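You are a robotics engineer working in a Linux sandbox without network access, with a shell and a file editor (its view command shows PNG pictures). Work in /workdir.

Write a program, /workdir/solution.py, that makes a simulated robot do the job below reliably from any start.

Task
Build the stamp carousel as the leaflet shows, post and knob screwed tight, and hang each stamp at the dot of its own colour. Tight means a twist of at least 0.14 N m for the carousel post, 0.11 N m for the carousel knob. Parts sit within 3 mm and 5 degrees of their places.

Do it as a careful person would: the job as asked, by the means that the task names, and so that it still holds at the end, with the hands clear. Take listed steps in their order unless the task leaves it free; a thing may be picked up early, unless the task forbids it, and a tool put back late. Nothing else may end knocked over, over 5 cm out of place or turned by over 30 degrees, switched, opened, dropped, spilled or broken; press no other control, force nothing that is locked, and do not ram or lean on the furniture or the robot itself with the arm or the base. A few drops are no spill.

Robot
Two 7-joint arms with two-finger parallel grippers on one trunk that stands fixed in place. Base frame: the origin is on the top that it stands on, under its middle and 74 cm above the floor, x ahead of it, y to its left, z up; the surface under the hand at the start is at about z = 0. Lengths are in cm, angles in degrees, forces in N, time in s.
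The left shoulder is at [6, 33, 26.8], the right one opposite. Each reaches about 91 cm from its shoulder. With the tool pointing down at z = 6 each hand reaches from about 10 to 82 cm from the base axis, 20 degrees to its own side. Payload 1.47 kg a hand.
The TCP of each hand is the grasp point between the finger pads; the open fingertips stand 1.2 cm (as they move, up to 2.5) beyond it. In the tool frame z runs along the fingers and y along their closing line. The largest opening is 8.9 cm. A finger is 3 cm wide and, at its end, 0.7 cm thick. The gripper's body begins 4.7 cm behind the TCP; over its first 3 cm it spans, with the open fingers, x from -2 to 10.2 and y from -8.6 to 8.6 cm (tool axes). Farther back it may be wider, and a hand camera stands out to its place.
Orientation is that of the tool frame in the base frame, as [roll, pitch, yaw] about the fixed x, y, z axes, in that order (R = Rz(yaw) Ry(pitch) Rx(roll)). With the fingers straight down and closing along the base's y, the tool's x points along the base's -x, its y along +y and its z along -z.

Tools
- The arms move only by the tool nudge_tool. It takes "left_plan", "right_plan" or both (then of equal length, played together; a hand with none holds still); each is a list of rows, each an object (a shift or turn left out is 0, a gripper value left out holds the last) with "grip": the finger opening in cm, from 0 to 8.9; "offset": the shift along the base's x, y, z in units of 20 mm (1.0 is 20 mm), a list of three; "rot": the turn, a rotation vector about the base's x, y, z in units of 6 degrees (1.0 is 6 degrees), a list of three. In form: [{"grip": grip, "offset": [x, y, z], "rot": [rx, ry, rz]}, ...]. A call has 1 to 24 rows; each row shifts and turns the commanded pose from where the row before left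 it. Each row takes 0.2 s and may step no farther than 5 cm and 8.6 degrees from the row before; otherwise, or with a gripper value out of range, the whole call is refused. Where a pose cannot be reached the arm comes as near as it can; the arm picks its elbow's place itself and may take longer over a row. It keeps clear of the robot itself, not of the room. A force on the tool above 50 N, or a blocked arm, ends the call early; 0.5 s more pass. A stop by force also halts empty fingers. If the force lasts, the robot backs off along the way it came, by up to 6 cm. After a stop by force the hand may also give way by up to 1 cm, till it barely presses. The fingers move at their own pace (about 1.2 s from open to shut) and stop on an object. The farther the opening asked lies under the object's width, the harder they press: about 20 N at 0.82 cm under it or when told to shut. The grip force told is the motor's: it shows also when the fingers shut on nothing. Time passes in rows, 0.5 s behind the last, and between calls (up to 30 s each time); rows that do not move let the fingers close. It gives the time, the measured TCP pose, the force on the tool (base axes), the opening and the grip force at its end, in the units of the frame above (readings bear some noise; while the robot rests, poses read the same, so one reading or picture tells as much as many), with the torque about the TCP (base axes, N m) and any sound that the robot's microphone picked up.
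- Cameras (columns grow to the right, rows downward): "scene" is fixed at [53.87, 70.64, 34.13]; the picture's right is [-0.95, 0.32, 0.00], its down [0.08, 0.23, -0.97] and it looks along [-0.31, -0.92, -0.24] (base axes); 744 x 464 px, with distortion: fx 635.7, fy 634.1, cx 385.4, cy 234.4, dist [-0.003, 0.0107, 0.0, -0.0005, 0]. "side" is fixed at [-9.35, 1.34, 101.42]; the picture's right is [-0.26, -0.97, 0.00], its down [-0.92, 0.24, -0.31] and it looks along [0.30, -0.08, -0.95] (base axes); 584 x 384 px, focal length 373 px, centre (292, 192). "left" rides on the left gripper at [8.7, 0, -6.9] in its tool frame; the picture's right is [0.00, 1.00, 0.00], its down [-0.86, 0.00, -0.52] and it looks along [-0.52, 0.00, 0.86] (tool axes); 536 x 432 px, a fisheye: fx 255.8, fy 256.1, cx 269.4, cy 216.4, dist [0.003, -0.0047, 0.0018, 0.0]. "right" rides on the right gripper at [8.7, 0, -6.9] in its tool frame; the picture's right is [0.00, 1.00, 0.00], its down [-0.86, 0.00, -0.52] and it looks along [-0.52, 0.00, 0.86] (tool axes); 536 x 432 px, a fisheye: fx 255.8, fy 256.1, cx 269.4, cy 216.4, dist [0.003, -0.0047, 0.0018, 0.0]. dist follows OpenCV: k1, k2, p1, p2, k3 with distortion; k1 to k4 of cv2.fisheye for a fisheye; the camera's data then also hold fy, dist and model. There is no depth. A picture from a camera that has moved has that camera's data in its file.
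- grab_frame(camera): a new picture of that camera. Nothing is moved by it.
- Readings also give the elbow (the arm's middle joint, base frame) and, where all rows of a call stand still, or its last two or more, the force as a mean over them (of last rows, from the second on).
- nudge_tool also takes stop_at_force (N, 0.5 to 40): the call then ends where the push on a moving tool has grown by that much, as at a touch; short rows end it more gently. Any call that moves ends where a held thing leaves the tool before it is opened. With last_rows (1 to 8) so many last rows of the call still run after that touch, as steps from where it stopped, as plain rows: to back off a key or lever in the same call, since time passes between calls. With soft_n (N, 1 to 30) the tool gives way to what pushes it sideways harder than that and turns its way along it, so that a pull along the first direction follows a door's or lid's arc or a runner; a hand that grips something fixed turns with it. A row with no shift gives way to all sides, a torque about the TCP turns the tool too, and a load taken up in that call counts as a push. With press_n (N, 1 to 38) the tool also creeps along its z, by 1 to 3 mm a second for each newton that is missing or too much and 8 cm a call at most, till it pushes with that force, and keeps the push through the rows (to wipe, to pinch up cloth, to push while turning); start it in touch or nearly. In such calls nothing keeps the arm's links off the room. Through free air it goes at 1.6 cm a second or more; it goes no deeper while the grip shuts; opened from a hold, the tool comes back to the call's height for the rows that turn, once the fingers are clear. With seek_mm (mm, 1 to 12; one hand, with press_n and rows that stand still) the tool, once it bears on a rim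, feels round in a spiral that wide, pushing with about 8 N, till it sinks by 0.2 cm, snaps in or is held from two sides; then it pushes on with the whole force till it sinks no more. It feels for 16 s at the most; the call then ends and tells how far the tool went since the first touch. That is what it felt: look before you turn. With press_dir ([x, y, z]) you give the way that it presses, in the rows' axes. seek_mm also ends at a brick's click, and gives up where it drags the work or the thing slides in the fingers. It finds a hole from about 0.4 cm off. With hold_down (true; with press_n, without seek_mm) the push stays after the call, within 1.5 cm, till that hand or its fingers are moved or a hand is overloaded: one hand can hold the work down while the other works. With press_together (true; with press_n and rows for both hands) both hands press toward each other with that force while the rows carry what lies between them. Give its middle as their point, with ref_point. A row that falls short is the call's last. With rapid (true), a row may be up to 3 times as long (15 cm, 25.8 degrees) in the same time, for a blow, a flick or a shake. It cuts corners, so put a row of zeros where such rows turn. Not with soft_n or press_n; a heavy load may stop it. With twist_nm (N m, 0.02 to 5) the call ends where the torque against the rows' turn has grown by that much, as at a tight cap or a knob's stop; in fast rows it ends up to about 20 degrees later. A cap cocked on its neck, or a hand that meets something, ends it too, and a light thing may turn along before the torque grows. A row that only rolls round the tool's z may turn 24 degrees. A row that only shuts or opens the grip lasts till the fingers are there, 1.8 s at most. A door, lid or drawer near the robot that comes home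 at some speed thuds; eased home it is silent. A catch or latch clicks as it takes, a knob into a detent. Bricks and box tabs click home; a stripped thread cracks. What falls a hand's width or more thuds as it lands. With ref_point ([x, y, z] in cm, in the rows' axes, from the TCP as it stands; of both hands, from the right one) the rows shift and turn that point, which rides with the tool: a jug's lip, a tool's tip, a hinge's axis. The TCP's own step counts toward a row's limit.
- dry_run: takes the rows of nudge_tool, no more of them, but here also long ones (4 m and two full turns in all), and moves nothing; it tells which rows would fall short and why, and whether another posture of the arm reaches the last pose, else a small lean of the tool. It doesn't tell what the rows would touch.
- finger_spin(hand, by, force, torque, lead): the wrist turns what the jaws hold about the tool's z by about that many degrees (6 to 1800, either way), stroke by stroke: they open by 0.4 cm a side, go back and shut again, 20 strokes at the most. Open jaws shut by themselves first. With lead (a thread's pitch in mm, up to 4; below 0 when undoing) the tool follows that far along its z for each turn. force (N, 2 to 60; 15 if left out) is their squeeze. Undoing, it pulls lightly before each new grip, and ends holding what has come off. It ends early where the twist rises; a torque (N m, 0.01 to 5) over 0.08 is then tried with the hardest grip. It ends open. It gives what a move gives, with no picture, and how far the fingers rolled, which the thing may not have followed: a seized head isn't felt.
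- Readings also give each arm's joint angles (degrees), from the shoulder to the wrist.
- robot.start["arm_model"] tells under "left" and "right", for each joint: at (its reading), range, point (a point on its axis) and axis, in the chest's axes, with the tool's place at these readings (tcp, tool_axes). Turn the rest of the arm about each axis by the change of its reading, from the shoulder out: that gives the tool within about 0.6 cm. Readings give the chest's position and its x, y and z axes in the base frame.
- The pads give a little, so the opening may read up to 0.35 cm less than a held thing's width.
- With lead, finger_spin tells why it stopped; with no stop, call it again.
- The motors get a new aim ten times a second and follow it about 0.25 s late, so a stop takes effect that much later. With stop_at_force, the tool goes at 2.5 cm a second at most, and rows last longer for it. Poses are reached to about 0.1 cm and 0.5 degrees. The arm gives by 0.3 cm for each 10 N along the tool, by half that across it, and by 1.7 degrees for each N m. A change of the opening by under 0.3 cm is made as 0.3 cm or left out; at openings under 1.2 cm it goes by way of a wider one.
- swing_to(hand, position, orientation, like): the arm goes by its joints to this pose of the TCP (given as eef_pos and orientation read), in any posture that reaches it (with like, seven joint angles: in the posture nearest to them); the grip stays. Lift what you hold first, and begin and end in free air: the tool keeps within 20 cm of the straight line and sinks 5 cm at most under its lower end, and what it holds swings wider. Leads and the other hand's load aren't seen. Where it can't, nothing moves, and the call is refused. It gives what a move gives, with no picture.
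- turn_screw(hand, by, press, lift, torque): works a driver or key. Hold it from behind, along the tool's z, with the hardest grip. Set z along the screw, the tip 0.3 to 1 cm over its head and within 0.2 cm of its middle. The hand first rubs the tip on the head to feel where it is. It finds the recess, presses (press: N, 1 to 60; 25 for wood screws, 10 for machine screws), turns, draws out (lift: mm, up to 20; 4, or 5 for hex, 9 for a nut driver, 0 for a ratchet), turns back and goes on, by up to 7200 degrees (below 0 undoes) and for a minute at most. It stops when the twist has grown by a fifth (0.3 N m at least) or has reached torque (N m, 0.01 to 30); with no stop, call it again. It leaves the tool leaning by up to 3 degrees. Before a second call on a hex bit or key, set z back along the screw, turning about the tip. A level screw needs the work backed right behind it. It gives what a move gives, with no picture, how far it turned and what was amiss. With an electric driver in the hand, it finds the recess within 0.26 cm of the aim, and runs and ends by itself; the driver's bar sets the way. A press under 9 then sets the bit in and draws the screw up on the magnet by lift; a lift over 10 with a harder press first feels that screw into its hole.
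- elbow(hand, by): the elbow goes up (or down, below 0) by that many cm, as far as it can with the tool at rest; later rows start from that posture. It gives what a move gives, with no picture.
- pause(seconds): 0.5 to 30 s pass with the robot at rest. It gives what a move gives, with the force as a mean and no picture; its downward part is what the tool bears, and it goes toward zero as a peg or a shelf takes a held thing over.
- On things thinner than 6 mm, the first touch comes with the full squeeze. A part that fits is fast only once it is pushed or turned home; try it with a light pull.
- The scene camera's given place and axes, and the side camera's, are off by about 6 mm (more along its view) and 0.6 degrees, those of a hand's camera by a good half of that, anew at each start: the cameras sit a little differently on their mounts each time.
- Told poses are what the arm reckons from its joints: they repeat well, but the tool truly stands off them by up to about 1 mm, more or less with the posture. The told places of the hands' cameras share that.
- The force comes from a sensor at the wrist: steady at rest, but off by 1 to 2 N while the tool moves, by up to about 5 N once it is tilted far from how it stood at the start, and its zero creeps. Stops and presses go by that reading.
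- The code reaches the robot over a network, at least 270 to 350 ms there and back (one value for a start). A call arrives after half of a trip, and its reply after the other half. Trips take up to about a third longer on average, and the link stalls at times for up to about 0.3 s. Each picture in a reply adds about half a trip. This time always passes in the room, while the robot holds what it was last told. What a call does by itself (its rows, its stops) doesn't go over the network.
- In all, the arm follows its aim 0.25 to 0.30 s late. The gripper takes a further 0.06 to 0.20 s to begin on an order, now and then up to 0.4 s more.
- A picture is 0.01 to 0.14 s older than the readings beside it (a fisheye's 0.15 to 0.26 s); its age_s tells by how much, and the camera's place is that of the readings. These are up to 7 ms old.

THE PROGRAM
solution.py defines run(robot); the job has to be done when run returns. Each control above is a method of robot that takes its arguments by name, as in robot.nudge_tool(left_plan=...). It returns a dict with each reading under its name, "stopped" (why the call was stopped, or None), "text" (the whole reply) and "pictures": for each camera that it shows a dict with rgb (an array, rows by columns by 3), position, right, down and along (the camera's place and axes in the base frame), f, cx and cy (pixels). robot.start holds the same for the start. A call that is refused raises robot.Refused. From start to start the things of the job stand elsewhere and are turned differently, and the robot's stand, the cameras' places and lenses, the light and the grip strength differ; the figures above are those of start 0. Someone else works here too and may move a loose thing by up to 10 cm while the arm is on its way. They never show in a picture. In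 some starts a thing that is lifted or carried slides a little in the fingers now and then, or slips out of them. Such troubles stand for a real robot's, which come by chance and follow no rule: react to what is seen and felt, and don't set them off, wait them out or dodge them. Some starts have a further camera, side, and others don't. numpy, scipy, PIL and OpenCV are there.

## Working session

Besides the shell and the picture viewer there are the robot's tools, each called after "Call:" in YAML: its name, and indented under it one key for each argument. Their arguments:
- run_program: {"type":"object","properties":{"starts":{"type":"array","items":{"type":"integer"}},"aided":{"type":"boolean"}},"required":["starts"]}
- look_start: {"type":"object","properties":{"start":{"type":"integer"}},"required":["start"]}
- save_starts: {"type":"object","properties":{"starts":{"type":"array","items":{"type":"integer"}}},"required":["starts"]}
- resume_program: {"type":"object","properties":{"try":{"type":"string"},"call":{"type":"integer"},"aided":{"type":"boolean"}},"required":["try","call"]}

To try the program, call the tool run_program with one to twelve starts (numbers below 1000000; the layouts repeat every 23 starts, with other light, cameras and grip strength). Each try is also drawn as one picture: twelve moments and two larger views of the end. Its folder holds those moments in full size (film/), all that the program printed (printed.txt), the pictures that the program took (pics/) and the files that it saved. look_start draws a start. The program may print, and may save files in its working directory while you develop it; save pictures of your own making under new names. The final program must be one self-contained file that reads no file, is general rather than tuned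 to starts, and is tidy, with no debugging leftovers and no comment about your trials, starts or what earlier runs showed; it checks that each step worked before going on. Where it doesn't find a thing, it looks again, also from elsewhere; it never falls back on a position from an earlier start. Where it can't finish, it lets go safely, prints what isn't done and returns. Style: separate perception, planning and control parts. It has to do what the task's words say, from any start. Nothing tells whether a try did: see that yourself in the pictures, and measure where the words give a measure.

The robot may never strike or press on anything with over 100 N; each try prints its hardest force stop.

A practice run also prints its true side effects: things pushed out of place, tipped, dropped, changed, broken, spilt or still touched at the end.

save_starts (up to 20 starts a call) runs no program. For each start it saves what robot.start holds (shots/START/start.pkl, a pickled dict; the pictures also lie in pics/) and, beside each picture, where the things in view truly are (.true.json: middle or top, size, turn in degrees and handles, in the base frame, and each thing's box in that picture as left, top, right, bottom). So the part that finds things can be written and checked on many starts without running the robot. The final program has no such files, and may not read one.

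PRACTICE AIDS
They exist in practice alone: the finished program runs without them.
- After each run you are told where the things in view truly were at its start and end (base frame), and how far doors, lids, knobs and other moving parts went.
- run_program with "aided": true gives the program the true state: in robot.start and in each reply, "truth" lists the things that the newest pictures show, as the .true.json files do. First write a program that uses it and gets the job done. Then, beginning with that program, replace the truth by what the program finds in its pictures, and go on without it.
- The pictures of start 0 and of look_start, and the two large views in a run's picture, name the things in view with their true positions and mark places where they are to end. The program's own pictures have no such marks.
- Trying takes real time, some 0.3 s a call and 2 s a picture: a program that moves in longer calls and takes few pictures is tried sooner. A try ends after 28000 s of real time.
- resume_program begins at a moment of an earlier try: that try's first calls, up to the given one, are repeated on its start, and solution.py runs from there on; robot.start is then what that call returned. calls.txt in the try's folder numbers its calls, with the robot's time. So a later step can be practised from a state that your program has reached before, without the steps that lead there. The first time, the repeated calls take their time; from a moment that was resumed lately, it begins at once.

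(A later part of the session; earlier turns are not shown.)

```bash
cd /workdir && cat src/30_bench.py src/52_world.py
```

```text
class Bench:
    """What is known of the table: the room, the parts of the kit, and whatever else stands there."""
    SEEN = 0.33

    def __init__(self, room):
        self.room, self.clutter, self.calibrated = room, None, False
        self.things, self.mounted, self._doubted, self._last_seen = {}, set(), {}, {}

    def others(self, *shapes):
        return [thing for shape, thing in self.things.items() if shape not in shapes]

    def loose(self):
        return [shape for shape in self.things if shape.handle and shape not in self.mounted]

    def neighbours(self, shape, reach=16.0):
        """The loose parts near a part, the nearest first."""
        apart = {other: norm(self.things[other].middle - self.things[shape].middle) - other.radius
                 for other in self.loose() if other is not shape}
        return sorted((other for other in apart if apart[other] < reach), key=apart.get)

    def forget(self, shape):
        if shape in self.things:
            self._last_seen[shape] = self.things.pop(shape).middle
        self.mounted.discard(shape)

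    def seat(self, shape):
        """Where a part belongs on the carousel as that now stands."""
        if shape in DISC_OF:
            return self.things[DISC_OF[shape]].pose @ DISC_OF[shape].place_of(shape)
        yaw = self.things[LARGE_DISC].pose.yaw if shape is SMALL_DISC else 0.0
        return Pose.upright(*self.things[FOOT].pose.pos[:2], SEAT[shape], yaw)

    def put(self, thing, mounted=False):
        """Note where a thing is; what rides on it goes along."""
        shape = thing.shape
        if shape in self.things and (shape is FOOT or shape in self.mounted):
            motion = thing.pose @ self.things[shape].pose.inverse()
            riders = self.mounted if shape is FOOT else [s for s in self.mounted if DISC_OF.get(s) is shape]
            self.things.update({s: self.things[s].at(motion @ self.things[s].pose) for s in riders})
        self.things[shape] = thing
        self.mounted |= {shape} if mounted else set()

    def note_wall(self, pictures):
        wall = find_wall(pictures)
        self.room = replace(self.room, walls=(wall,)) if wall else self.room

    def refit(self, shape, pictures):
        """Look for a resting thing where it was last seen, and tell whether it is there."""
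        others, views = self.others(shape), best_views(self.things[shape], pictures)
        thing, score = fit_on_table(self.things[shape], views, 0.7, others) if views else (None, 0.0)
        if score > self.SEEN:
            self.put(read_label(thing, pictures, others))
        return score > self.SEEN

    def gone(self, picture):
        """The loose parts that the picture shows to have left their places."""
        return [shape for shape in self.loose() if norm(self.things[shape].middle - picture.camera.pos) < 40
                and has_vanished(self.things[shape], picture, self.others(shape))]

    def doubt(self, shape):
        """Note that a picture did not show a part, and tell whether that is news: a survey outweighs one picture."""
        before, self._doubted[shape] = self._doubted.get(shape, np.inf), self.things[shape].middle
        return norm(self._doubted[shape] - before) > 0.6

    def refit_carousel(self, pictures, disc=None):
        """Follow the carousel by the given disc, else by its highest one or its foot, and tell whether it is seen."""
        disc = disc or next((disc for disc in (SMALL_DISC, LARGE_DISC) if disc in self.mounted), None)
        if not disc:
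            return self.refit(FOOT, pictures)
        level = self.things[disc].at(Pose.upright(*self.seat(disc).pos, self.things[disc].pose.yaw))
        others = self.others(disc)
        thing = fit_on_post(level, best_views(level, pictures), others)
        outline = sum(len(Trace(thing, picture, others, 1).points) for picture in pictures) * EDGE_SPACING
        seen = outline > 25 and thing.support > 0.4 and paint_match(thing, pictures, others) > 0.45
        if seen:
            self._put_disc(thing)
        return seen

    def _put_disc(self, thing):
        self.put(self.things[FOOT].at(Pose.upright(*thing.middle[:2])))
        self.put(thing)

    def refit_mounted(self, shape, pictures, needed=0.7 * SEEN):
        """Measure a part that isn't a disc on the carousel, and tell whether it is seen near its seat."""
        span = (0.7, 0.4, 0.05, 2, 2, 16) if shape in DISC_OF else (0.2, 0.2, 0.8, 0, 0, 0)
        seat, others = self.seat(shape), self.others(shape)
        backward = shape in self.mounted and abs(wrap(self.things[shape].pose.yaw - seat.yaw)) > 90
        thing = Thing(shape, seat @ Pose.upright(0, 0, yaw=180 * backward), label=0.5)
        views = best_views(thing, pictures, 3)
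        thing = fit(thing, views, span, thing.pose @ Pose(shape.handle.height * UP), others)
        seen = thing.support * paint_match(thing, views, others) > needed if views else False
        if seen:
            self.put(read_label(thing, views, others), mounted=True)
        return seen

    def sits_well(self, stamp, distance, angle):
        """Whether a stamp was last seen in its fork, within that distance and angle of its place."""
        if stamp not in self.mounted:
            return False
        seat, thing = self.seat(stamp), self.things[stamp]
        return (norm(thing.middle - thing.at(seat).middle) < distance
                and norm(rotvec(thing.pose.rot @ seat.rot.T)) < angle)

    def take_stock(self, pictures, held=None):
        """Check every resting thing against the pictures of a survey, and seek those that are not there."""
        mount = pictures[0].mount
        if not self.calibrated:
            foot, _ = find(FOOT, Evidence(pictures, self.room), [], FOOT.stands)
            if not foot:
                return
            calibrate(mount, [foot], pictures, (4, 3, 2, 1.5, 1))
            self.note_wall(pictures)
            self.room = replace(self.room, leaflet=find_leaflet(pictures, self.room.walls[0]) or self.room.leaflet)
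        evidence = Evidence(pictures, self.room)
        if self.mounted and not self.refit_carousel(pictures):
            self._seek_carousel(evidence)
        missing = [shape for shape in KIT if shape is not held and shape not in self.mounted
                   and not (shape is FOOT and self.mounted) and not (shape in self.things and self.refit(shape, pictures))]
        for shape in missing:
            self.forget(shape)
        for shape in missing:
            self._seek(shape, evidence)
        if not self.calibrated:
            for thing in calibrate(mount, [thing for thing in self.others() if thing.stands], pictures, (1.5, 1, 0.8)):
                self.put(thing)
            self.calibrated = True
        self.clutter = Clutter(evidence, self.others(), self.room)

    def _seek_carousel(self, evidence):
        shape = LARGE_DISC if LARGE_DISC in self.mounted else FOOT
        thing, score = find(shape, evidence, [], [Pose(SEAT.get(shape, 0.0) * UP)])
        if score > self.SEEN * 0.7:
            self.put(thing) if shape is FOOT else self._put_disc(thing)

    def _seek(self, shape, evidence):
        known = self.others(shape)
        if DISC_OF.get(shape) in self.mounted and self.refit_mounted(shape, evidence.pictures, self.SEEN):
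            return
        thing, score = find(shape, evidence, known, shape.stands)
        if score < 0.55 and shape.falls:
            thing, score = max((thing, score), find(shape, evidence, known, shape.falls), key=lambda pair: pair[1])
        if score < 0.55 and shape in self._last_seen and shape.handle:
            places = [self._last_seen[shape], *(other.middle for other in known if other.shape is FOOT)]
            astray, match = find_astray(shape, evidence, known, places)
            thing, score = (astray, match) if match > max(score + 0.12, 0.42) else (thing, score)
        if score > self.SEEN and not (shape in DISC_OF and is_other_stamp(thing, evidence.pictures, known)):
            self.put(read_label(thing, evidence.pictures, known))
class Obstacles:
    """Distances from points to the room, to the rest of the robot and to what stands on the table."""
    TALLEST, UNSEEN = 21.0, 19.0

    def __init__(self, bench, robot, ignoring=()):
        self.room, self.clutter = bench.room, bench.clutter
        self.barrels = barrels_of(bench.others(*ignoring))
        self.spheres = robot

    def to_room(self, points):
        return self.room.distance(points)

    def to_robot(self, points):
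        return sphere_distance(points, self.spheres)

    def to_things(self, points):
        """Before the table has been surveyed, all space near it counts as taken."""
        if not self.clutter:
            return points[..., 2] - self.UNSEEN
        distance = points[..., 2] - self.TALLEST
        low = distance < 9.0
        distance[low] = np.minimum(barrel_distance(points[low], self.barrels), self.clutter.distance(points[low]) - 0.5)
        return distance


def sphere_distance(points, spheres):
    """Distance from each point to the nearest of the spheres."""
    distances = cdist(points.reshape(-1, 3), spheres[:, :3])
    distances -= spheres[:, 3]
    return distances.min(1).reshape(points.shape[:-1])


class Planner:
    """Finds postures and ways for one arm among given obstacles.

    All clearances are counted beyond the margins below, so zero is just acceptable. The margins
    are eased by a share for a move that was already planned once and may now be a little different.
    Poses near the shunned ones, where the hand has failed before, are not offered again.
    """
    ROOM_MARGIN = 1.5
    ROBOT_MARGIN = 0.8
    THING_MARGIN = 0.3
    OWN_MARGIN = 2.4
    JOINT_MARGIN = 7.0
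    KEEP_OUT = keep_out()

    def __init__(self, chain, obstacles, tool_spheres, rng, ease, shunned):
        self.chain, self.obstacles, self.tool, self.rng = chain, obstacles, tool_spheres, rng
        self.strictness, self.shunned = 1.0 - ease, shunned

    def _outer_clearance(self, centres, radii):
        return (np.minimum.reduce([self.obstacles.to_things(centres) - self.THING_MARGIN * self.strictness,
                                   self.obstacles.to_room(centres) - self.ROOM_MARGIN * self.strictness,
                                   self.obstacles.to_robot(centres) - self.ROBOT_MARGIN * self.strictness])
                - radii).min(-1)

    def _over_table(self, centres):
        """The fingers may come right down to the table; the rest of the hand keeps off it."""
        radii = self.tool[:, 3]
        return (centres[..., 2] - radii + np.where(radii < 0.6, 1.5, -0.5)).min(-1)

    def tool_clearance(self, poses):
        """Clearance of the hand alone on straight moves through the poses, which needs no posture."""
        centres = np.array([pose(self.tool[:, :3]) for pose, _ in walk(poses)])
        own = (sphere_distance(centres, self.KEEP_OUT) - self.tool[:, 3]).min()
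        return min(own, self._outer_clearance(centres, self.tool[:, 3]).min(), self._over_table(centres).min())

    def clearance(self, q):
        """Clearance of whole postures."""
        link, radii = self.chain.sphere_link, self.chain.spheres[:, 3]
        arm, tool = self.chain.bodies(q, self.tool)
        moving = link >= 2
        result = np.minimum.reduce([
            self._outer_clearance(arm[:, moving], radii[moving]), (arm[..., 2] - radii)[:, moving].min(1) - 1.0,
            self._outer_clearance(tool, self.tool[:, 3]), (tool[..., 2] - self.tool[:, 3]).min(1) + 0.3])
        margins = np.where(link <= 2, self.OWN_MARGIN, self.ROBOT_MARGIN)
        for near, far, far_radii in ((link <= 4, tool, self.tool[:, 3]),
                                     (link <= 2, arm[:, link >= 5], radii[link >= 5])):
            a = arm[:, near]
            squared = ((a ** 2).sum(-1)[:, :, None] + (far ** 2).sum(-1)[:, None]
                       - 2 * a @ far.transpose(0, 2, 1))
            apart = np.sqrt(squared.clip(0)) - (radii + margins)[near, None] - far_radii
            result = np.minimum(result, apart.min((1, 2)))
        return result

    def postures(self, poses, now, count=48):
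        """Postures for poses[0] from which the tool can go straight on through the other poses.

        Returns (cost, posture) pairs, the best first.
        """
        q = np.vstack([now, self.chain.seeds(poses[0].pos, count, self.rng)])
        first, good = self.chain.solve(q, poses[0].pos, poses[0].rot)
        least_slack = self.JOINT_MARGIN * self.strictness
        first = first[good & (self.chain.slack(first) > least_slack)]
        q, room, slack = first, np.full(len(first), 5.0), self.chain.slack(first)
        strain = np.zeros(len(first))
        for pose, length in walk(poses):
            if not len(q):
                return []
            before = q
            q, good = self.chain.solve(q, pose.pos, pose.rot, rounds=6)
            room = np.minimum(room, self.clearance(q))
            slack = np.minimum(slack, self.chain.slack(q))
            strain = np.maximum(strain, np.abs(q - before).max(1) / max(length, 1.0))
            good &= (room > 0) & (slack > least_slack) & (strain * self.strictness < 9.0)
            first, q, room, slack, strain = (a[good] for a in (first, q, room, slack, strain))
        if not len(q):
            return []
        elbow = self.chain.bodies(first, self.tool)[0][:, self.chain.sphere_link >= 2]
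        radii = self.chain.spheres[self.chain.sphere_link >= 2, 3]
        elbow_room = (np.minimum(self.obstacles.to_room(elbow), self.obstacles.to_robot(elbow)) - radii).min(1)
        cost = (joint_distance(first, now) / 150 + (6 - elbow_room).clip(0) / 2 + (25 - slack).clip(0) / 12
                + (2 - room).clip(0) / 2 + strain / 6 + (np.abs(first[:, 1]) - 55).clip(0) / 20
                + (np.abs(first[:, 4]) - 80).clip(0) / 60 + (20 - first[:, 5]).clip(0, 20) / 15)
        return [(cost[i], first[i]) for i in np.argsort(cost)]

    def roomiest(self, start, goals, now):
        """The first goal that the tool can go straight to from the present posture, else the least cramped one.

        Returns it with its clearance; the tight place that the tool sets out from isn't counted.
        """
        def room(goal):
            q, least = now, self.tool_clearance([start.toward(goal, 0.3), goal])
            for pose, _ in walk([start.toward(goal, 0.3), goal]):
                q, good = self.chain.solve(q, pose.pos, pose.rot, rounds=8)
                least = min(least, self.clearance(q)[0], self.chain.slack(q)[0] / 10 - 0.4) if good[0] else -9.0
            return least

        return max(((goal, room(goal)) for goal in goals), key=lambda pair: min(pair[1], 0))

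    def choices(self, options, now, enough=4):
        """Turn options (cost, poses, tag) into choices (cost, posture, tag), the best first."""
        weighed, found = [], []
        for cost, poses, tag in options:
            room = self.tool_clearance(poses)
            if room > 0 and all(pose_distance(pose, bad) > 3.0 for pose in poses for bad in self.shunned):
                turning = norm(rotvec(poses[0].rot @ self.chain.pose(now).rot.T))
                weighed.append((cost + max(1.5 - room, 0) + turning / 500, cost, poses, tag))
        for weight, cost, poses, tag in sorted(weighed, key=lambda option: option[0]):
            found += [(cost + effort, posture, tag) for effort, posture in self.postures(poses, now)[:2]]
            if len(found) >= 2 * enough and min(choice[0] for choice in found) < weight + 4.0:
                break
        return sorted(found, key=lambda choice: choice[0])

    def _leg_is_clear(self, a, b, least):
        """Whether a swing keeps its distance; near its ends it needs no more than they have."""
        count = int(joint_distance(a, b) / 2.0) + 3
        q = np.linspace(a, b, count)
        clear = self.clearance(q)
        travelled = np.linspace(0, joint_distance(a, b), count)
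        wanted = np.minimum.reduce([np.full(count, least), clear[0] - 0.2 + travelled / 12,
                                    clear[-1] - 0.2 + travelled[::-1] / 12])
        return bool((clear >= wanted).all())

    def _stopovers(self, start, goal, least, count):
        """Postures straight above start and goal, and round those between them with the tool to any side."""
        rng, tries = self.rng, 5 * count
        seeds = start + rng.uniform(-0.4, 1.4, (tries, 1)).clip(0, 1) * (goal - start)
        spread = rng.uniform(0.2, 1.0, (tries, 1))
        shifts = spread * rng.uniform((-24, -24, -4), (24, 24, 26), (tries, 3))
        seeds[:8], spread[:8], shifts[:8] = [start, goal] * 4, 0, np.repeat([4, 8, 14, 22], 2)[:, None] * UP
        seeds[:, 6] += rng.normal(0, 50, tries) * spread[:, 0] ** 2
        pos, rot = self.chain.tools(seeds)
        q, good = self.chain.solve(seeds + spread * rng.normal(0, 20, seeds.shape), pos + shifts, rot, 10)
        q = q[good & (self.chain.slack(q) > self.JOINT_MARGIN) & (np.abs(q[:, (1, 5)]) > (3, 12)).all(1)]
        return q[self.clearance(q) > least + 0.3][:count] if len(q) else q

    def way(self, start, goal):
        """Postures to swing through from start to goal, or None. Roomy, short and low ways are preferred."""
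        return self._way(start, goal, 2.0, 80) or self._way(start, goal, 1.0, 140)

    def _way(self, start, goal, least, count):
        if self._leg_is_clear(start, goal, least):
            return self._legs(start, goal)
        nodes = np.vstack([start, goal, self._stopovers(start, goal, least, count)])
        heights = self.chain.tools(nodes)[0][:, 2]
        costs = joint_distance(nodes[:, None], nodes) + heights[:, None] + heights
        is_clear = functools.cache(lambda i, j: self._leg_is_clear(nodes[i], nodes[j], least))
        for _ in range(4 * count):
            route, following = [0], dijkstra(costs, indices=1, return_predecessors=True)[1]
            if following[0] < 0:
                break
            while route[-1] != 1:
                route.append(following[route[-1]])
            legs = list(zip(route, route[1:]))
            blocked = next((leg for leg in legs if not is_clear(*leg)), None)
            if not blocked:
                return [stop for i, j in legs for stop in self._legs(nodes[i], nodes[j])]
            costs[blocked] = costs[blocked[::-1]] = np.inf
            costs[list(blocked)] += 15
        return None

    def _legs(self, a, b):
        """Cut a swing into legs on which the tool stays near the straight line."""
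        path = np.array([self.chain.pose(q).pos for q in np.linspace(a, b, 9)])
        bow = norm(path - np.linspace(path[0], path[-1], 9)).max()
        sag = min(path[0, 2], path[-1, 2]) - path[:, 2].min()
        if bow < 10 and sag < 2:
            return [b]
        return self._legs(a, (a + b) / 2) + self._legs((a + b) / 2, b)


def joint_distance(a, b):
    return norm((a - b) * np.array([1.0, 1.0, 0.8, 0.9, 0.6, 0.6, 0.3]))


def pose_distance(a, b):
    """Length of a straight move, with six degrees counted as one centimetre."""
    return max(norm(a.pos - b.pos), norm(rotvec(a.rot @ b.rot.T)) / 6)


def walk(poses, spacing=2.5):
    """Closely spaced poses along straight moves, each with the length of its step."""
    yield poses[0], 0.0
    for a, b in zip(poses, poses[1:]):
        count = max(1, int(np.ceil(pose_distance(a, b) / spacing)))
        for i in range(1, count + 1):
            yield a.toward(b, i / count), pose_distance(a, b) / count
```

```bash
cd /workdir && cat src/54_grasp.py src/60_arm.py src/62_hand.py
```

```text
def tool_rotation(camera_side, lean=0.0):
    """Fingers down with the camera toward that azimuth; a positive lean lifts the camera."""
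    return turn(UP, camera_side - 180) @ turn((0, 1, 0), lean) @ TOOL_DOWN


def view_options(point, distance, sides, lean):
    """Tool poses that have the point in the middle of the picture, from one of the sides or near it."""
    sight = CAMERA_AT + distance * turn((0, -1, 0), CAMERA_LEAN) @ UP
    return [(abs(aside) / 30 + abs(tip) / 15, [Pose(point - rot @ sight, rot)], None)
            for side in sides for aside in (0, -25, 25, -50, 50) for tip in (0, 15)
            for rot in [tool_rotation(side + aside, lean + tip)]]


@dataclass(frozen=True, eq=False)
class Grasp:
    """A way to hold a part: the tool's pose in the part's frame, and the shifts that then bring the part clear."""
    pose: Pose
    width: float
    spare: float = SPARE
    slant: float = 1.0
    cost: float = 0.0
    exit: tuple = ()

    @property
    def opening(self):
        return self.width + self.spare

    def approach(self, thing):
        """Tool poses from above the neighbours, where the camera sees the thing, in to the grasp."""
        grip = thing.pose @ self.pose
        way_in, top = unit(grip.axis * (self.slant, self.slant, 1)), max(thing.hull[:, 2].max() + 3.5, 9.5)
        back = (top - grip((0, 0, fingertip(self.opening)))[2]) / max(-way_in[2], 0.3)
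        return [grip.shifted(-min(back, 10.0) * way_in), grip]

    def path(self, thing):
        above, grip = self.approach(thing)
        return [above, grip, *(grip.shifted(shift) for shift in self.exit)]


def grasp_at(thing, handle, side, lean, slant, cost):
    """The grasp by a handle, kept above its floor; side and lean are in the part's frame."""
    rot, up = tool_rotation(side, lean), thing.pose.rot[2]
    up = unit(up - (up @ rot[:, 1]) * rot[:, 1])
    edge, depth = handle.on_pads
    pose = Pose(handle.height * UP - rot @ (-edge * up @ rot[:, 0], 0, depth), rot)
    corners = pose([(x, y * (handle.width / 2 + 1), fingertip(handle.width)) for x in (-1.5, 1.5) for y in (-1, 1)])
    too_low = max(0.3 - thing.pose(corners)[:, 2].min(), thing.stands * (handle.floor - corners[:, 2].min()), 0)
    return Grasp(pose.shifted(too_low * up), handle.width, handle.spare, slant, cost)


def grasps(thing, handle):
    """The ways to take a thing by a handle. One that lies is best taken aslant, so that it can be stood up."""
    if thing.stands:
        half = 1 / 60 if thing.shape in DISC_OF else 0
        return [grasp_at(thing, handle, side, lean, slant,
                         abs(lean - handle.leans[0]) / 15 + half * abs(wrap(side, 180)))
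                for side, lean, slant in itertools.product(handle.sides, handle.leans, handle.slants)]
    return [grasp_at(thing, handle, side, lean, slant,
                     max(abs(lean), 180 - tool.tilt) / 15 + 8 * abs(tool.rot[2, 1]) + 1 - slant)
            for side, lean, slant in itertools.product(handle.sides, range(-180, 180, 15), (1.0, 0.0))
            for tool in [thing.pose @ Pose(np.zeros(3), tool_rotation(side, lean))]
            if tool.tilt > 115 and abs(tool.rot[2, 1]) < 0.3]


def exits(thing, bench, obstacles):
    """Shifts that bring a thing clear: out of its fork, or straight up, or else first to a side."""
    def room(points):
        return np.minimum.reduce([obstacles.to_things(points), obstacles.to_room(points), obstacles.to_robot(points)])

    def leeway(shifts):
        way = np.array([pose(thing.hull) for pose, _ in walk([UPRIGHT, *map(Pose, shifts)], 0.4)])
        return min((room(way) - room(thing.hull).clip(None, 0.3)).min() + 0.15, room(way[-1]).min() - 0.3)

    if thing.shape in bench.mounted:
        route = hanging_routes(bench, thing.shape)[0]
        return [tuple(pose.pos - route[2].pos + UP for pose in route[2::-1])]
    rise, away = max(8.0 - thing.hull[:, 2].min(), 1.0), azimuth(thing.middle - bench.seat(POST).pos)
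    upward = [((rise + more) * UP,) for more in (0, 6, 12)]
    sideways = [(first * UP, first * UP + aside, max(rise, first) * UP + aside)
                for side in heading(away + np.array([0, 45, -45, 90, -90, 135, -135, 180]))
                for aside in (5 * side, 9 * side) for first in (3, 0.8, 0.3)]
    free = [shifts for shifts in upward + sideways if leeway(shifts) > 0]
    return free or [max(upward + sideways, key=leeway)]


# A route is a list of poses of the held part: the first is where it is measured, the last its place.

BESIDE = {POST: 6.5, LARGE_DISC: 9.2, SPACER: 2.1, SMALL_DISC: 0.0, KNOB: 2.6}


def stack_routes(bench, shape):
    """Down over the foot's stud or the post, from beside it so that the camera sees the tip."""
    seat = bench.seat(shape)
    places = [seat @ Pose.upright(0, 0, yaw=yaw) for yaw in ([0] if shape is SMALL_DISC else range(0, 360, 20))]
    return [[place.shifted((TIP[shape] + rise - SEAT[shape]) * UP) for rise in (3.2, 2.6)] + [place]
            for place in places]


def hanging_routes(bench, stamp):
    """Down outside the fork, in along its slot, and round so far that the two discs line up."""
    disc, seat = DISC_OF[stamp], bench.seat(stamp)
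    seat = Pose.upright(*seat.pos, seat.yaw)
    outside = seat.shifted((disc.reach - disc.seat + 1.7) * seat.rot[:, 0] + UP)
    lag = wrap(bench.seat(disc).yaw - bench.things[disc].pose.yaw) if disc is SMALL_DISC else 0.0
    place = seat.turned(turn(UP, np.clip(lag, -20, 20)), bench.things[disc].pose.pos)
    return [[outside.shifted(4.0 * UP), outside, seat.shifted(UP), place.shifted(UP), place]]


def free_spots(bench, obstacles, near, radius, away_from, count=3):
    """Poses on the table with that much room, away from the carousel and some other points, and near one."""
    points = grid(np.arange(14, 47, 2.0), bench.room.walls[0].point[1] + np.arange(10, 72, 2.0)).reshape(-1, 3)
    room = np.minimum.reduce([obstacles.to_things(points + 1.5 * UP), obstacles.to_room(points) - 3,
                              obstacles.to_robot(points + 5 * UP) - 5,
                              *(norm(points - point) - 12 for point in (bench.seat(POST).pos, *away_from))])
    cramped = (radius + 6 - room).clip(0) + (22 - norm(points - RIGHT_FLANGE)).clip(0) / 3
    cost, spots = np.where(room > radius + 1, cramped + norm(points - near) / 25, np.inf), []
    while len(spots) < count and np.isfinite(cost).any():
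        spots.append(points[cost.argmin()])
        cost[norm(points - spots[-1]) < 7] = np.inf
    return [Pose.upright(*spot, yaw) for spot in spots for yaw in range(0, 360, 45)]


def handy_spots(planner, spots, now):
    """Those of the spots where a part that lies along x can be taken from its top end, to be stood up."""
    grips = {spot: Pose(spot((3.5, 0, 3.0)), tool_rotation(spot.yaw + 180, 50)) for spot in spots}
    options = [(0.0, [grip.shifted(-10 * grip.axis), grip], spot) for spot, grip in grips.items()]
    return list(dict.fromkeys(spot for _, _, spot in planner.choices(options, now, len(spots))))


def table_routes(spots, shape, rests):
    """Down onto one of the spots, to rest there in one of the given ways."""
    spins = range(0, 360, 180 if shape.period else 90)
    rests = [rest @ Pose.upright(0, 0, yaw=spin) for rest in rests for spin in (spins if rest.tilt else [0])]
    centred = [rest.shifted(-rest(shape.height / 2 * UP) * (1, 1, 0)) for rest in rests]
    return [[(spot @ rest).shifted(8.0 * UP), spot @ rest] for spot in spots for rest in centred]


def tool_path(route, hold, shape):
    """The tool's poses along a route, given the held part's pose in the tool's frame."""
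    path = [pose @ hold.inverse() for pose in route]
    if shape in SEAT and len(route) > 2:
        path[0] = path[0].shifted(-BESIDE[shape] * heading(path[0].yaw))
    return path


def route_is_free(route, shape, obstacles):
    points = np.array([pose(shape.hull) for pose, _ in walk(route, 1.0)])
    return min(obstacles.to_things(points).min(), obstacles.to_room(points).min()) > 0.4


def plan_place(planner, shape, hold, routes, now, enough=4):
    """Choices for bringing a held part to its place; the tag is the number of the route."""
    return planner.choices([(0.0, tool_path(route, hold, shape), k) for k, route in enumerate(routes)], now, enough)


def plan_pick(planner, thing, handle, ways_clear, routes, now):
    """Choices for taking a thing so that it can then go along one of the routes; the tag is the grasp."""
    def can_follow(grasp):
        return any(planner.tool_clearance(tool_path(route, grasp.pose.inverse(), thing.shape)) > 0 for route in routes)

    def with_exit(grasp):
        whole = (replace(grasp, exit=shifts, cost=grasp.cost + len(shifts) - 1) for shifts in ways_clear)
        return next((grasp for grasp in whole if planner.tool_clearance(grasp.path(thing)) > 0), None)

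    open_grasps = [grasp for grasp in grasps(thing, handle) if planner.tool_clearance(grasp.path(thing)) > 0]
    options = [(grasp.cost, grasp.path(thing), grasp) for grasp in map(with_exit, filter(can_follow, open_grasps)) if grasp]
    while choices := planner.choices(options, now):
        onward = {}
        for _, posture, grasp in choices:
            if grasp not in onward:
                onward[grasp] = plan_place(planner, thing.shape, grasp.pose.inverse(), routes, posture, 1)
        good = [(cost + onward[grasp][0][0], posture, grasp) for cost, posture, grasp in choices if onward[grasp]]
        yield from sorted(good, key=lambda choice: choice[0])
        options = [option for option in options if option[2] not in onward]
# =============================================================================
# Control
# =============================================================================

class Dropped(Trouble):
    """The held part left the fingers."""


class Arm:
    """One arm: its latest readings, the pose that it was last told, and its plain moves."""
    ROW_SHIFT, ROW_TURN, MOST_ROWS = 2.0, 6.0, 24

    def __init__(self, robot, side):
        self.robot, self.side, self.reading = robot, side, robot.start
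        self.chain = Chain(robot.start["arm_model"][side], np.array(robot.start["chest position"], float))
        self.aim = self.pose
        self.held_width, self.shunned = None, []

    def _read(self, name):
        return np.array(self.reading[f"{self.side}_{name}"], float)

    @property
    def pose(self):
        angles = Rotation.from_euler("xyz", self._read("orientation"), degrees=True)
        return Pose(self._read("eef_pos"), angles.as_matrix())

    @property
    def joints(self):
        return self._read("joint angles")

    @property
    def gap(self):
        return round(float(self._read("finger_gap")), 1)

    @property
    def force(self):
        return self._read("contact_force")

    @property
    def moment(self):
        return self._read("moment")

    def spheres(self, hand=True):
        tool = hand_spheres(self.gap)
        links, centres = self.chain.bodies(self.joints, tool)
        links = np.column_stack([links[0], self.chain.spheres[:, 3]])
        if not hand:
            return links[self.chain.sphere_link < 6]
        return np.vstack([links, np.column_stack([centres[0], tool[:, 3]])])

    def _call(self, control, **arguments):
        """Run one control and return why it stopped, or an empty string."""
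        self.reading = getattr(self.robot, control)(**arguments)
        stopped = self.reading["stopped"] or ""
        if self.held_width and (self.gap < self.held_width - 0.6 or "left the tool" in stopped):
            self.held_width, self.aim = None, self.pose
            raise Dropped("the part slipped out of the fingers")
        return stopped

    def _rows(self, rows, **options):
        return self._call("nudge_tool", **{f"{self.side}_plan": rows}, **options)

    def swing(self, posture, splits=3):
        """Go to the posture by the joints and tell whether the robot would; a refused swing is cut in two."""
        start, goal = self.joints, self.chain.pose(posture)
        angles = Rotation.from_matrix(goal.rot).as_euler("xyz", degrees=True)
        try:
            stopped = self._call("swing_to", hand=self.side, position=goal.pos.tolist(),
                                 orientation=angles.tolist(), like=posture.tolist())
        except self.robot.Refused:
            return splits > 0 and self.swing((start + posture) / 2, splits - 1) and self.swing(posture, splits - 1)
        self.aim = self.pose if stopped else goal
        if stopped and "left the tool" not in stopped:
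            raise Trouble(f"a swing ended early: {stopped}")
        return not stopped or self.swing(posture, splits)

    def move(self, goal, step=1.5, touch=None):
        """Go straight to the goal. With touch, stop at that force and tell whether it was felt."""
        start = self.aim
        shift, rotation = goal.pos - start.pos, rotvec(goal.rot @ start.rot.T)
        count = int(max(1, np.ceil(norm(shift) / step), np.ceil(norm(rotation) / self.ROW_TURN)))
        if count > self.MOST_ROWS:
            return self.move(start.toward(goal, 0.5), step, touch) or self.move(goal, step, touch)
        row = {"offset": (shift / count / self.ROW_SHIFT).tolist(), "rot": (rotation / count / self.ROW_TURN).tolist()}
        stopped = self._rows([row] * count, **({"stop_at_force": touch} if touch else {}))
        self.aim = self.pose if stopped else goal
        if "left the tool" in stopped:
            return self.move(goal, step, touch)
        if "as was asked" in stopped:
            self.aim = start.toward(goal, np.clip((self.pose.pos - start.pos) @ shift / (shift @ shift + 1e-9), 0, 1))
        elif stopped or pose_distance(self.pose, goal) > 1.0:
            self.aim = self.pose
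            self.shunned += [] if "passed its limit" in stopped else [goal]
            raise Trouble(f"a move ended early: {stopped or 'it fell short'}")
        return bool(stopped)

    def settle(self, goal, tolerance=0.05):
        """Go to the goal, and take out what is left between it and the tool's pose."""
        self.move(goal)
        for _ in range(2):
            if norm(goal.pos - self.pose.pos) > tolerance:
                self.move(self.aim.shifted(goal.pos - self.pose.pos))

    def seek(self, force):
        """Press down, feeling round for a hole, till the held part sinks no more."""
        self._rows([{}] * 2, press_n=force, press_dir=[0, 0, -1], seek_mm=3)
        self.aim = self.pose

    def spin(self, angle, lead, torque):
        """Screw down what stands between the fingers. Tells whether it came to its seat, and at that torque."""
        stopped = self._call("finger_spin", hand=self.side, by=angle, lead=lead, torque=torque)
        self.aim = self.pose
        return bool(stopped) or self.reading["fingers rolled"] < angle / 3, "rose to the torque" in stopped

    def open(self, gap):
        self.held_width = None
        if abs(gap - self.gap) > 0.25:
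            self._rows([{"grip": gap}])

    def unload(self, gap, axis):
        """Open the fingers, and return the clockwise twist that they gave about the upright through a point.

        It is felt as the change on letting go, since the wrist's sensor is steady only while the tool rests.
        """
        self.rest()
        moment, force = self.moment, self.force
        self.open(gap)
        self.rest()
        return (moment - self.moment + np.cross((self.pose.pos - axis) / 100, force - self.force))[2]

    def shut(self):
        """Shut the fingers and return the width of what they hold."""
        self._rows([{"grip": 0.0}])
        return self.gap

    def frame(self):
        return self.robot.grab_frame(camera=self.side)["pictures"][self.side]

    def rest(self, seconds=0.5):
        self._call("pause", seconds=seconds)
class NoWay(Trouble):
    """The arm has no free way to do what is asked."""


class Missing(Trouble):
    """Something is not where it was last seen."""


class Hopeless(Trouble):
    """Trying again at once would not help."""


class Hand:
    """An arm with its camera and what it holds, moving among the things on the bench."""

    def __init__(self, arm, other, bench):
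        self.arm, self.other, self.bench = arm, other, bench
        self.mount, self.rng = Mount(), np.random.default_rng(0)
        self._load, self.way_out = None, []

    @property
    def load(self):
        """What the fingers hold, in the tool's frame."""
        return self._load if self.arm.held_width else None

    def obstacles(self, ignoring=()):
        return Obstacles(self.bench, np.vstack([fixtures(), self.other.spheres()]), ignoring)

    def planner(self, gap=None, ignoring=(), loaded=False, ease=0.0):
        tool = hand_spheres(gap or self.arm.gap)
        if loaded and self.load:
            tool = np.vstack([tool, np.pad(self.load.hull, ((0, 0), (0, 1)), constant_values=0.4)])
        return Planner(self.arm.chain, self.obstacles(ignoring), tool, self.rng, ease, self.arm.shunned)

    def withdraw(self):
        """Back out of close quarters."""
        while self.way_out:
            self.arm.move(self.way_out.pop(), step=1.0)

    def go(self, choices):
        """Swing to the first of the choices that there is a way to, and return its tag. For a grasp, open first."""
        self.withdraw()
        failed = []
        for _, posture, tag in choices:
            if len(failed) > 5:
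                break
            if sum(joint_distance(posture, other) < 40 for other in failed) < 2:
                gap = tag.opening if isinstance(tag, Grasp) else None
                way = self.planner(gap, loaded=True).way(self.arm.joints, posture)
                if way and gap:
                    self.arm.open(gap)
                if way and all(self.arm.swing(stop) for stop in way):
                    return tag
                failed.append(posture)
        raise NoWay("the arm has no free way there")

    def park(self):
        """Go high up on this hand's own side of the table."""
        self.withdraw()
        y = 50.0 if self.arm.side == "left" else self.bench.room.walls[0].point[1] + 15
        options = [(inward / 5, [Pose(np.array([x, y - np.sign(y) * inward, 38.0]), tool_rotation(side))], None)
                   for x, inward, side in itertools.product((30, 36), (0, 12), (180, 225, 135))]
        self.go(self.planner(loaded=True).choices(options, self.arm.joints))

    def look(self):
        """Take a picture; what the hand holds is measured in it."""
        self.arm.rest()
        body = np.vstack([fixtures(), self.other.spheres(), self.arm.spheres(hand=False)])
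        picture = Picture(self.arm.frame(), self.arm.pose, self.arm.gap, self.mount, body)
        if self.load:
            self._load = fit_in_hand(self.load, picture)
            picture.load = [self.load.at(picture.tool @ self.load.pose)]
        return picture

    def view(self, point, distance, sides, lean=5.0):
        """Look at a point from one of the sides."""
        self.withdraw()
        self.go(self.planner(loaded=True).choices(view_options(point, distance, sides, lean), self.arm.joints, 2))
        return self.look()

    def peek(self):
        """If there is room, take a picture from a little aside, where the hand hides other things, and come back."""
        here = self.arm.aim
        sides = heading(here.yaw + np.array([90, -90, 135, -135, 180, 45, -45]))
        there, room = self.planner(loaded=True, ease=0.4).roomiest(
            here, [here.shifted(5.5 * side + 3.0 * UP) for side in sides], self.arm.joints)
        if room < 0:
            return []
        self.arm.move(there)
        picture = self.look()
        self.arm.move(here)
        return [picture]

    def close_on(self, thing, grasp):
        """Go in from above and shut the fingers on the thing."""
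        above, grip = grasp.approach(thing)
        self.way_out = [above]
        self.arm.move(above.toward(grip, 0.25))
        if self.arm.move(grip, step=0.5, touch=6.0):
            raise Missing(f"the fingers met something on their way to the {thing.shape.name}")
        if abs(self.arm.shut() - grasp.width) > 0.45:
            self.arm.open(grasp.opening)
            raise Missing(f"the fingers did not find the {thing.shape.name}")

    def take(self, thing, grasp):
        """Grip a thing and bring it clear; if it is stuck, leave it."""
        self.close_on(thing, grasp)
        grip = self.arm.aim
        self.bench.forget(thing.shape)
        self._load, self.arm.held_width = thing.at(grasp.pose.inverse()), self.arm.gap
        for shift in grasp.exit:
            self.way_out = [grip.shifted(shift + 3 * UP)]
            if self.arm.move(grip.shifted(shift), 1.0, 9.0) and self.arm.move(grip.shifted(shift), 0.3, 9.0):
                self.arm.move(grip, 0.3, 6.0)
                self.release(self.held())
                raise Missing(f"the {thing.shape.name} is stuck")
        self.way_out = []

    def bring(self, pose, step=1.5, touch=None):
        """Move the held part straight to the pose; with touch, tell whether it met something."""
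        return self.arm.move(pose @ self.load.pose.inverse(), step, touch)

    def held(self):
        return self.load.at(self.arm.pose @ self.load.pose)

    def lower(self, height, step):
        """Let the held part down to that height, and tell whether it met something on the way."""
        drop = (self.arm.aim @ self.load.pose).pos[2] - height
        return drop > 0 and self.arm.move(self.arm.aim.shifted(-drop * UP), step, 4.0)

    def is_caught(self):
        """Rock the held part just clear of what it rests on, and feel whether it is held from both sides."""
        middle, pushes = self.arm.aim.shifted(0.05 * UP), []
        side = unit(middle.rot[:, 1] * (1, 1, 0))
        self.arm.move(middle)
        for shift in (0.18, -0.18):
            self.arm.move(middle.shifted(shift * side))
            self.arm.rest()
            pushes.append(self.arm.force @ side)
        self.arm.move(middle)
        return pushes[1] - pushes[0] > 1.5

    def release(self, thing, mounted=False):
        """Let go of the held part, which now rests as the given thing."""
        grasp = Grasp(thing.pose.inverse() @ self.arm.aim, self.arm.gap)
        ways_out = [replace(grasp, slant=slant).approach(thing)[0] for slant in (1.0, 0.4, 0.0)]
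        planner = self.planner(grasp.opening, [thing.shape], ease=0.7)
        self.way_out = [planner.roomiest(self.arm.aim, ways_out, self.arm.joints)[0]]
        self.bench.put(thing, mounted)
        self.arm.open(grasp.opening)
```

```bash
cd /workdir && cat dev/t_why.py dev/t_plan.py dev/tr.sh && dev/tr.sh 035 45 "Trying" 40 220
```

```text
from t_plan import *
def why(b,sh):
    B=b.bench; t=B.things[sh]; ex=exits(t,B,b.hand.obstacles([sh]))
    print(sh.name,t.pose.pos,'wall %.0f'%B.room.walls[0].distance(t.pose.pos),'exits',len(ex),[len(e) for e in ex[:2]],'near',[(o.shape.name[:5],round(norm(o.pose.pos-t.pose.pos))) for o in B.others(sh) if norm(o.pose.pos-t.pose.pos)<16],'clutter %.1f'%B.clutter.distance(t.middle[None])[0])
    for H in (b.right,b.left):
        pl=H.planner(sh.handle.width+1.7,[sh]); G=grasps(t,replace(sh.handle,leans=(0,-20,20,-40,40,-55,55,70,-70,85)))
        if H is b.left: s=b.right.arm.spheres(); pl.obstacles.spheres=np.vstack([fixtures(),s[:len(pl.chain.sphere_link)][pl.chain.sphere_link<1]])
        c=np.array([pl.tool_clearance(g.path(t)) for g in G]); out=[]
        for g in [G[i] for i in np.argsort(-c)[:60] if c[i]>0]:
            P=pl.postures(g.path(t),H.arm.joints)
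            if P: out.append('%s %.1f/%.1f'%(desc(g),pl.tool_clearance(g.path(t)),P[0][0]))
        print('   ',H.arm.side,'best tool %.2f n %d'%(c.max(),(c>0).sum()),len(out),out[:7])
def at(n,s,what):
    L=log(n,s); return restore(L,next(x[0] for x in L['notes'] if x[1]=='state' and what in x[2]))
if __name__=='__main__':
  for s,name in ((8,'white'),(10,'white'),(6,'brown')): why(at(24,s,name),BY[name+' stamp'])
from pv import *
BY={s.name:s for s in KIT}
def builder(n,s):
    L=pickle.load(open(folder(n,s)+'/log.pkl','rb')); b=Builder(Fake(L['start'])); last=[c for _,_,c in L['calls'] if 'right_eef_pos' in c][-1]
    b.hand=b.right; b.arm.reading=b.left.arm.reading=last; d=pickle.load(open(f'/tmp/bench{s}.pkl','rb')); B=b.bench; B.room,B.clutter=d['room'],d['clutter']
    for k,(p,l) in d['things'].items(): B.put(Thing(BY[k],p,label=l))
    return b
def desc(g): return '%d/%d%s'%(round(g.pose.yaw),round(np.degrees(np.arctan2(g.pose.rot[2,0],-g.pose.rot[2,2]))),'s' if len(g.exit)>1 else '')
def plan(b,shape,routes,now,ease=0):
    t=b.bench.things[shape]; ex=exits(t,b.bench,b.hand.obstacles([shape])); fr=b.free(shape,routes)
    return list(itertools.islice((c for h in t.handles for c in plan_pick(b.hand.planner(h.width+h.spare,[shape],ease=ease),t,h,ex,fr,now)),2))
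def spare(b,shape,rests=[UPRIGHT]):
    return table_routes(free_spots(b.bench,b.hand.obstacles([shape]),b.bench.things[shape].middle*(1,1,0),max(2.5,shape.radius if rests[0] is UPRIGHT else shape.height/2+1),()),shape,rests)
if __name__=='__main__':
  for n,s in SETS[int(sys.argv[1]):int(sys.argv[2])]:
    b=builder(n,s); B=b.bench; out=[]; t0=time.time(); now=b.arm.joints
    def pick(shape,routes,quiet=True):
        global now
        t=time.time(); ch=plan(b,shape,routes,now)
        if not ch:
            ch=plan(b,shape,spare(b,shape),now)
            return '%s NONE at %s d%.0f wall %.0f -> %s'%(shape.name[:5],B.things[shape].pose.pos[:2].round(),norm(B.things[shape].pose.pos-(6,-33,0)),B.room.walls[0].distance(B.things[shape].pose.pos),desc(ch[0][2]) if ch else 'NEVER')
        pl=b.hand.planner(shape.handle.width+1.7); w=pl.way(now,ch[0][1])
        if not w or time.time()-t>8: print(' ',s,shape.name,bool(w),now.round(),ch[0][1].round(),pl.chain.pose(now).pos.round(),pl.chain.pose(ch[0][1]).pos.round(),pl.clearance(np.linspace(now,ch[0][1],12)).round(1),len(pl._stopovers(now,ch[0][1],2,80)))
        now=ch[0][1]
        if quiet and w and len(w)<4 and ch[0][0]<5 and len(ch[0][2].exit)==1 and time.time()-t<8: return ''
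        return '%s %s %.1f%s %.0fs'%(shape.name[:3],desc(ch[0][2]),ch[0][0],'' if w and len(w)<4 else ' way%s'%(w and len(w)),time.time()-t)
    c=B.things[FOOT].pose.pos
    for sh in B.loose():
        if norm((B.things[sh].middle-c)[:2])<ELBOW_ROOM and sh not in (POST,LARGE_DISC):
            r=spare(b,sh); out.append('aside:'+pick(sh,r)); B.put(B.things[sh].at(r[0][-1]))
    for sh in [POST,LARGE_DISC,*[LARGE_DISC.stamps[k] for k in STAMP_ORDER[LARGE_DISC]],SPACER,SMALL_DISC,KNOB,*SMALL_DISC.stamps]:
        out.append(pick(sh,stack_routes(B,sh) if sh in SEAT else hanging_routes(B,sh))); B.forget(sh); B.put(Thing(sh,B.seat(sh)),True)
        if sh is POST:
            t=B.things[POST]; sw=lambda g,a:g.turned(turn(UP,-a),t.pose.pos)
            ch=b.plan_grip(t,grasps(t,COLLAR),lambda g:[sw(g,12),sw(g,24)]); out.append('collar '+(desc(ch[0][2])+' %.1f'%ch[0][0] if ch else 'NONE'))
    t1=time.time()
    if len(sys.argv)>3:
        for sh in list(DISC_OF)[::2]: out.append('re:'+pick(sh,hanging_routes(B,sh),False))
        out.append('views '+str([bool(b.hand.planner().choices(view_options(c+10.3*UP,23,[a],-15),now,2)) for a in range(0,360,60)]))
    print(s,'%.0fs'%(t1-t0),' | '.join(o for o in out if o))
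#!/bin/bash
# tr.sh run start from-pattern [lines]
f=$(ls -d /workdir/runs/$(printf %03d $1)_start$2)/trace.txt
sed -n "/$3/,\$p" $f | sed 's/ heard None//; s/{"right joints allow.*//; s/ stamp//; s/  */ /g; s/ lab 0.00//; s/stopped (right hand): //' | cut -c1-${5:-170} | head -${4:-60}ls: cannot access '/workdir/runs/029_start45': No such file or directory
sed: can't read /trace.txt: No such file or directory
```

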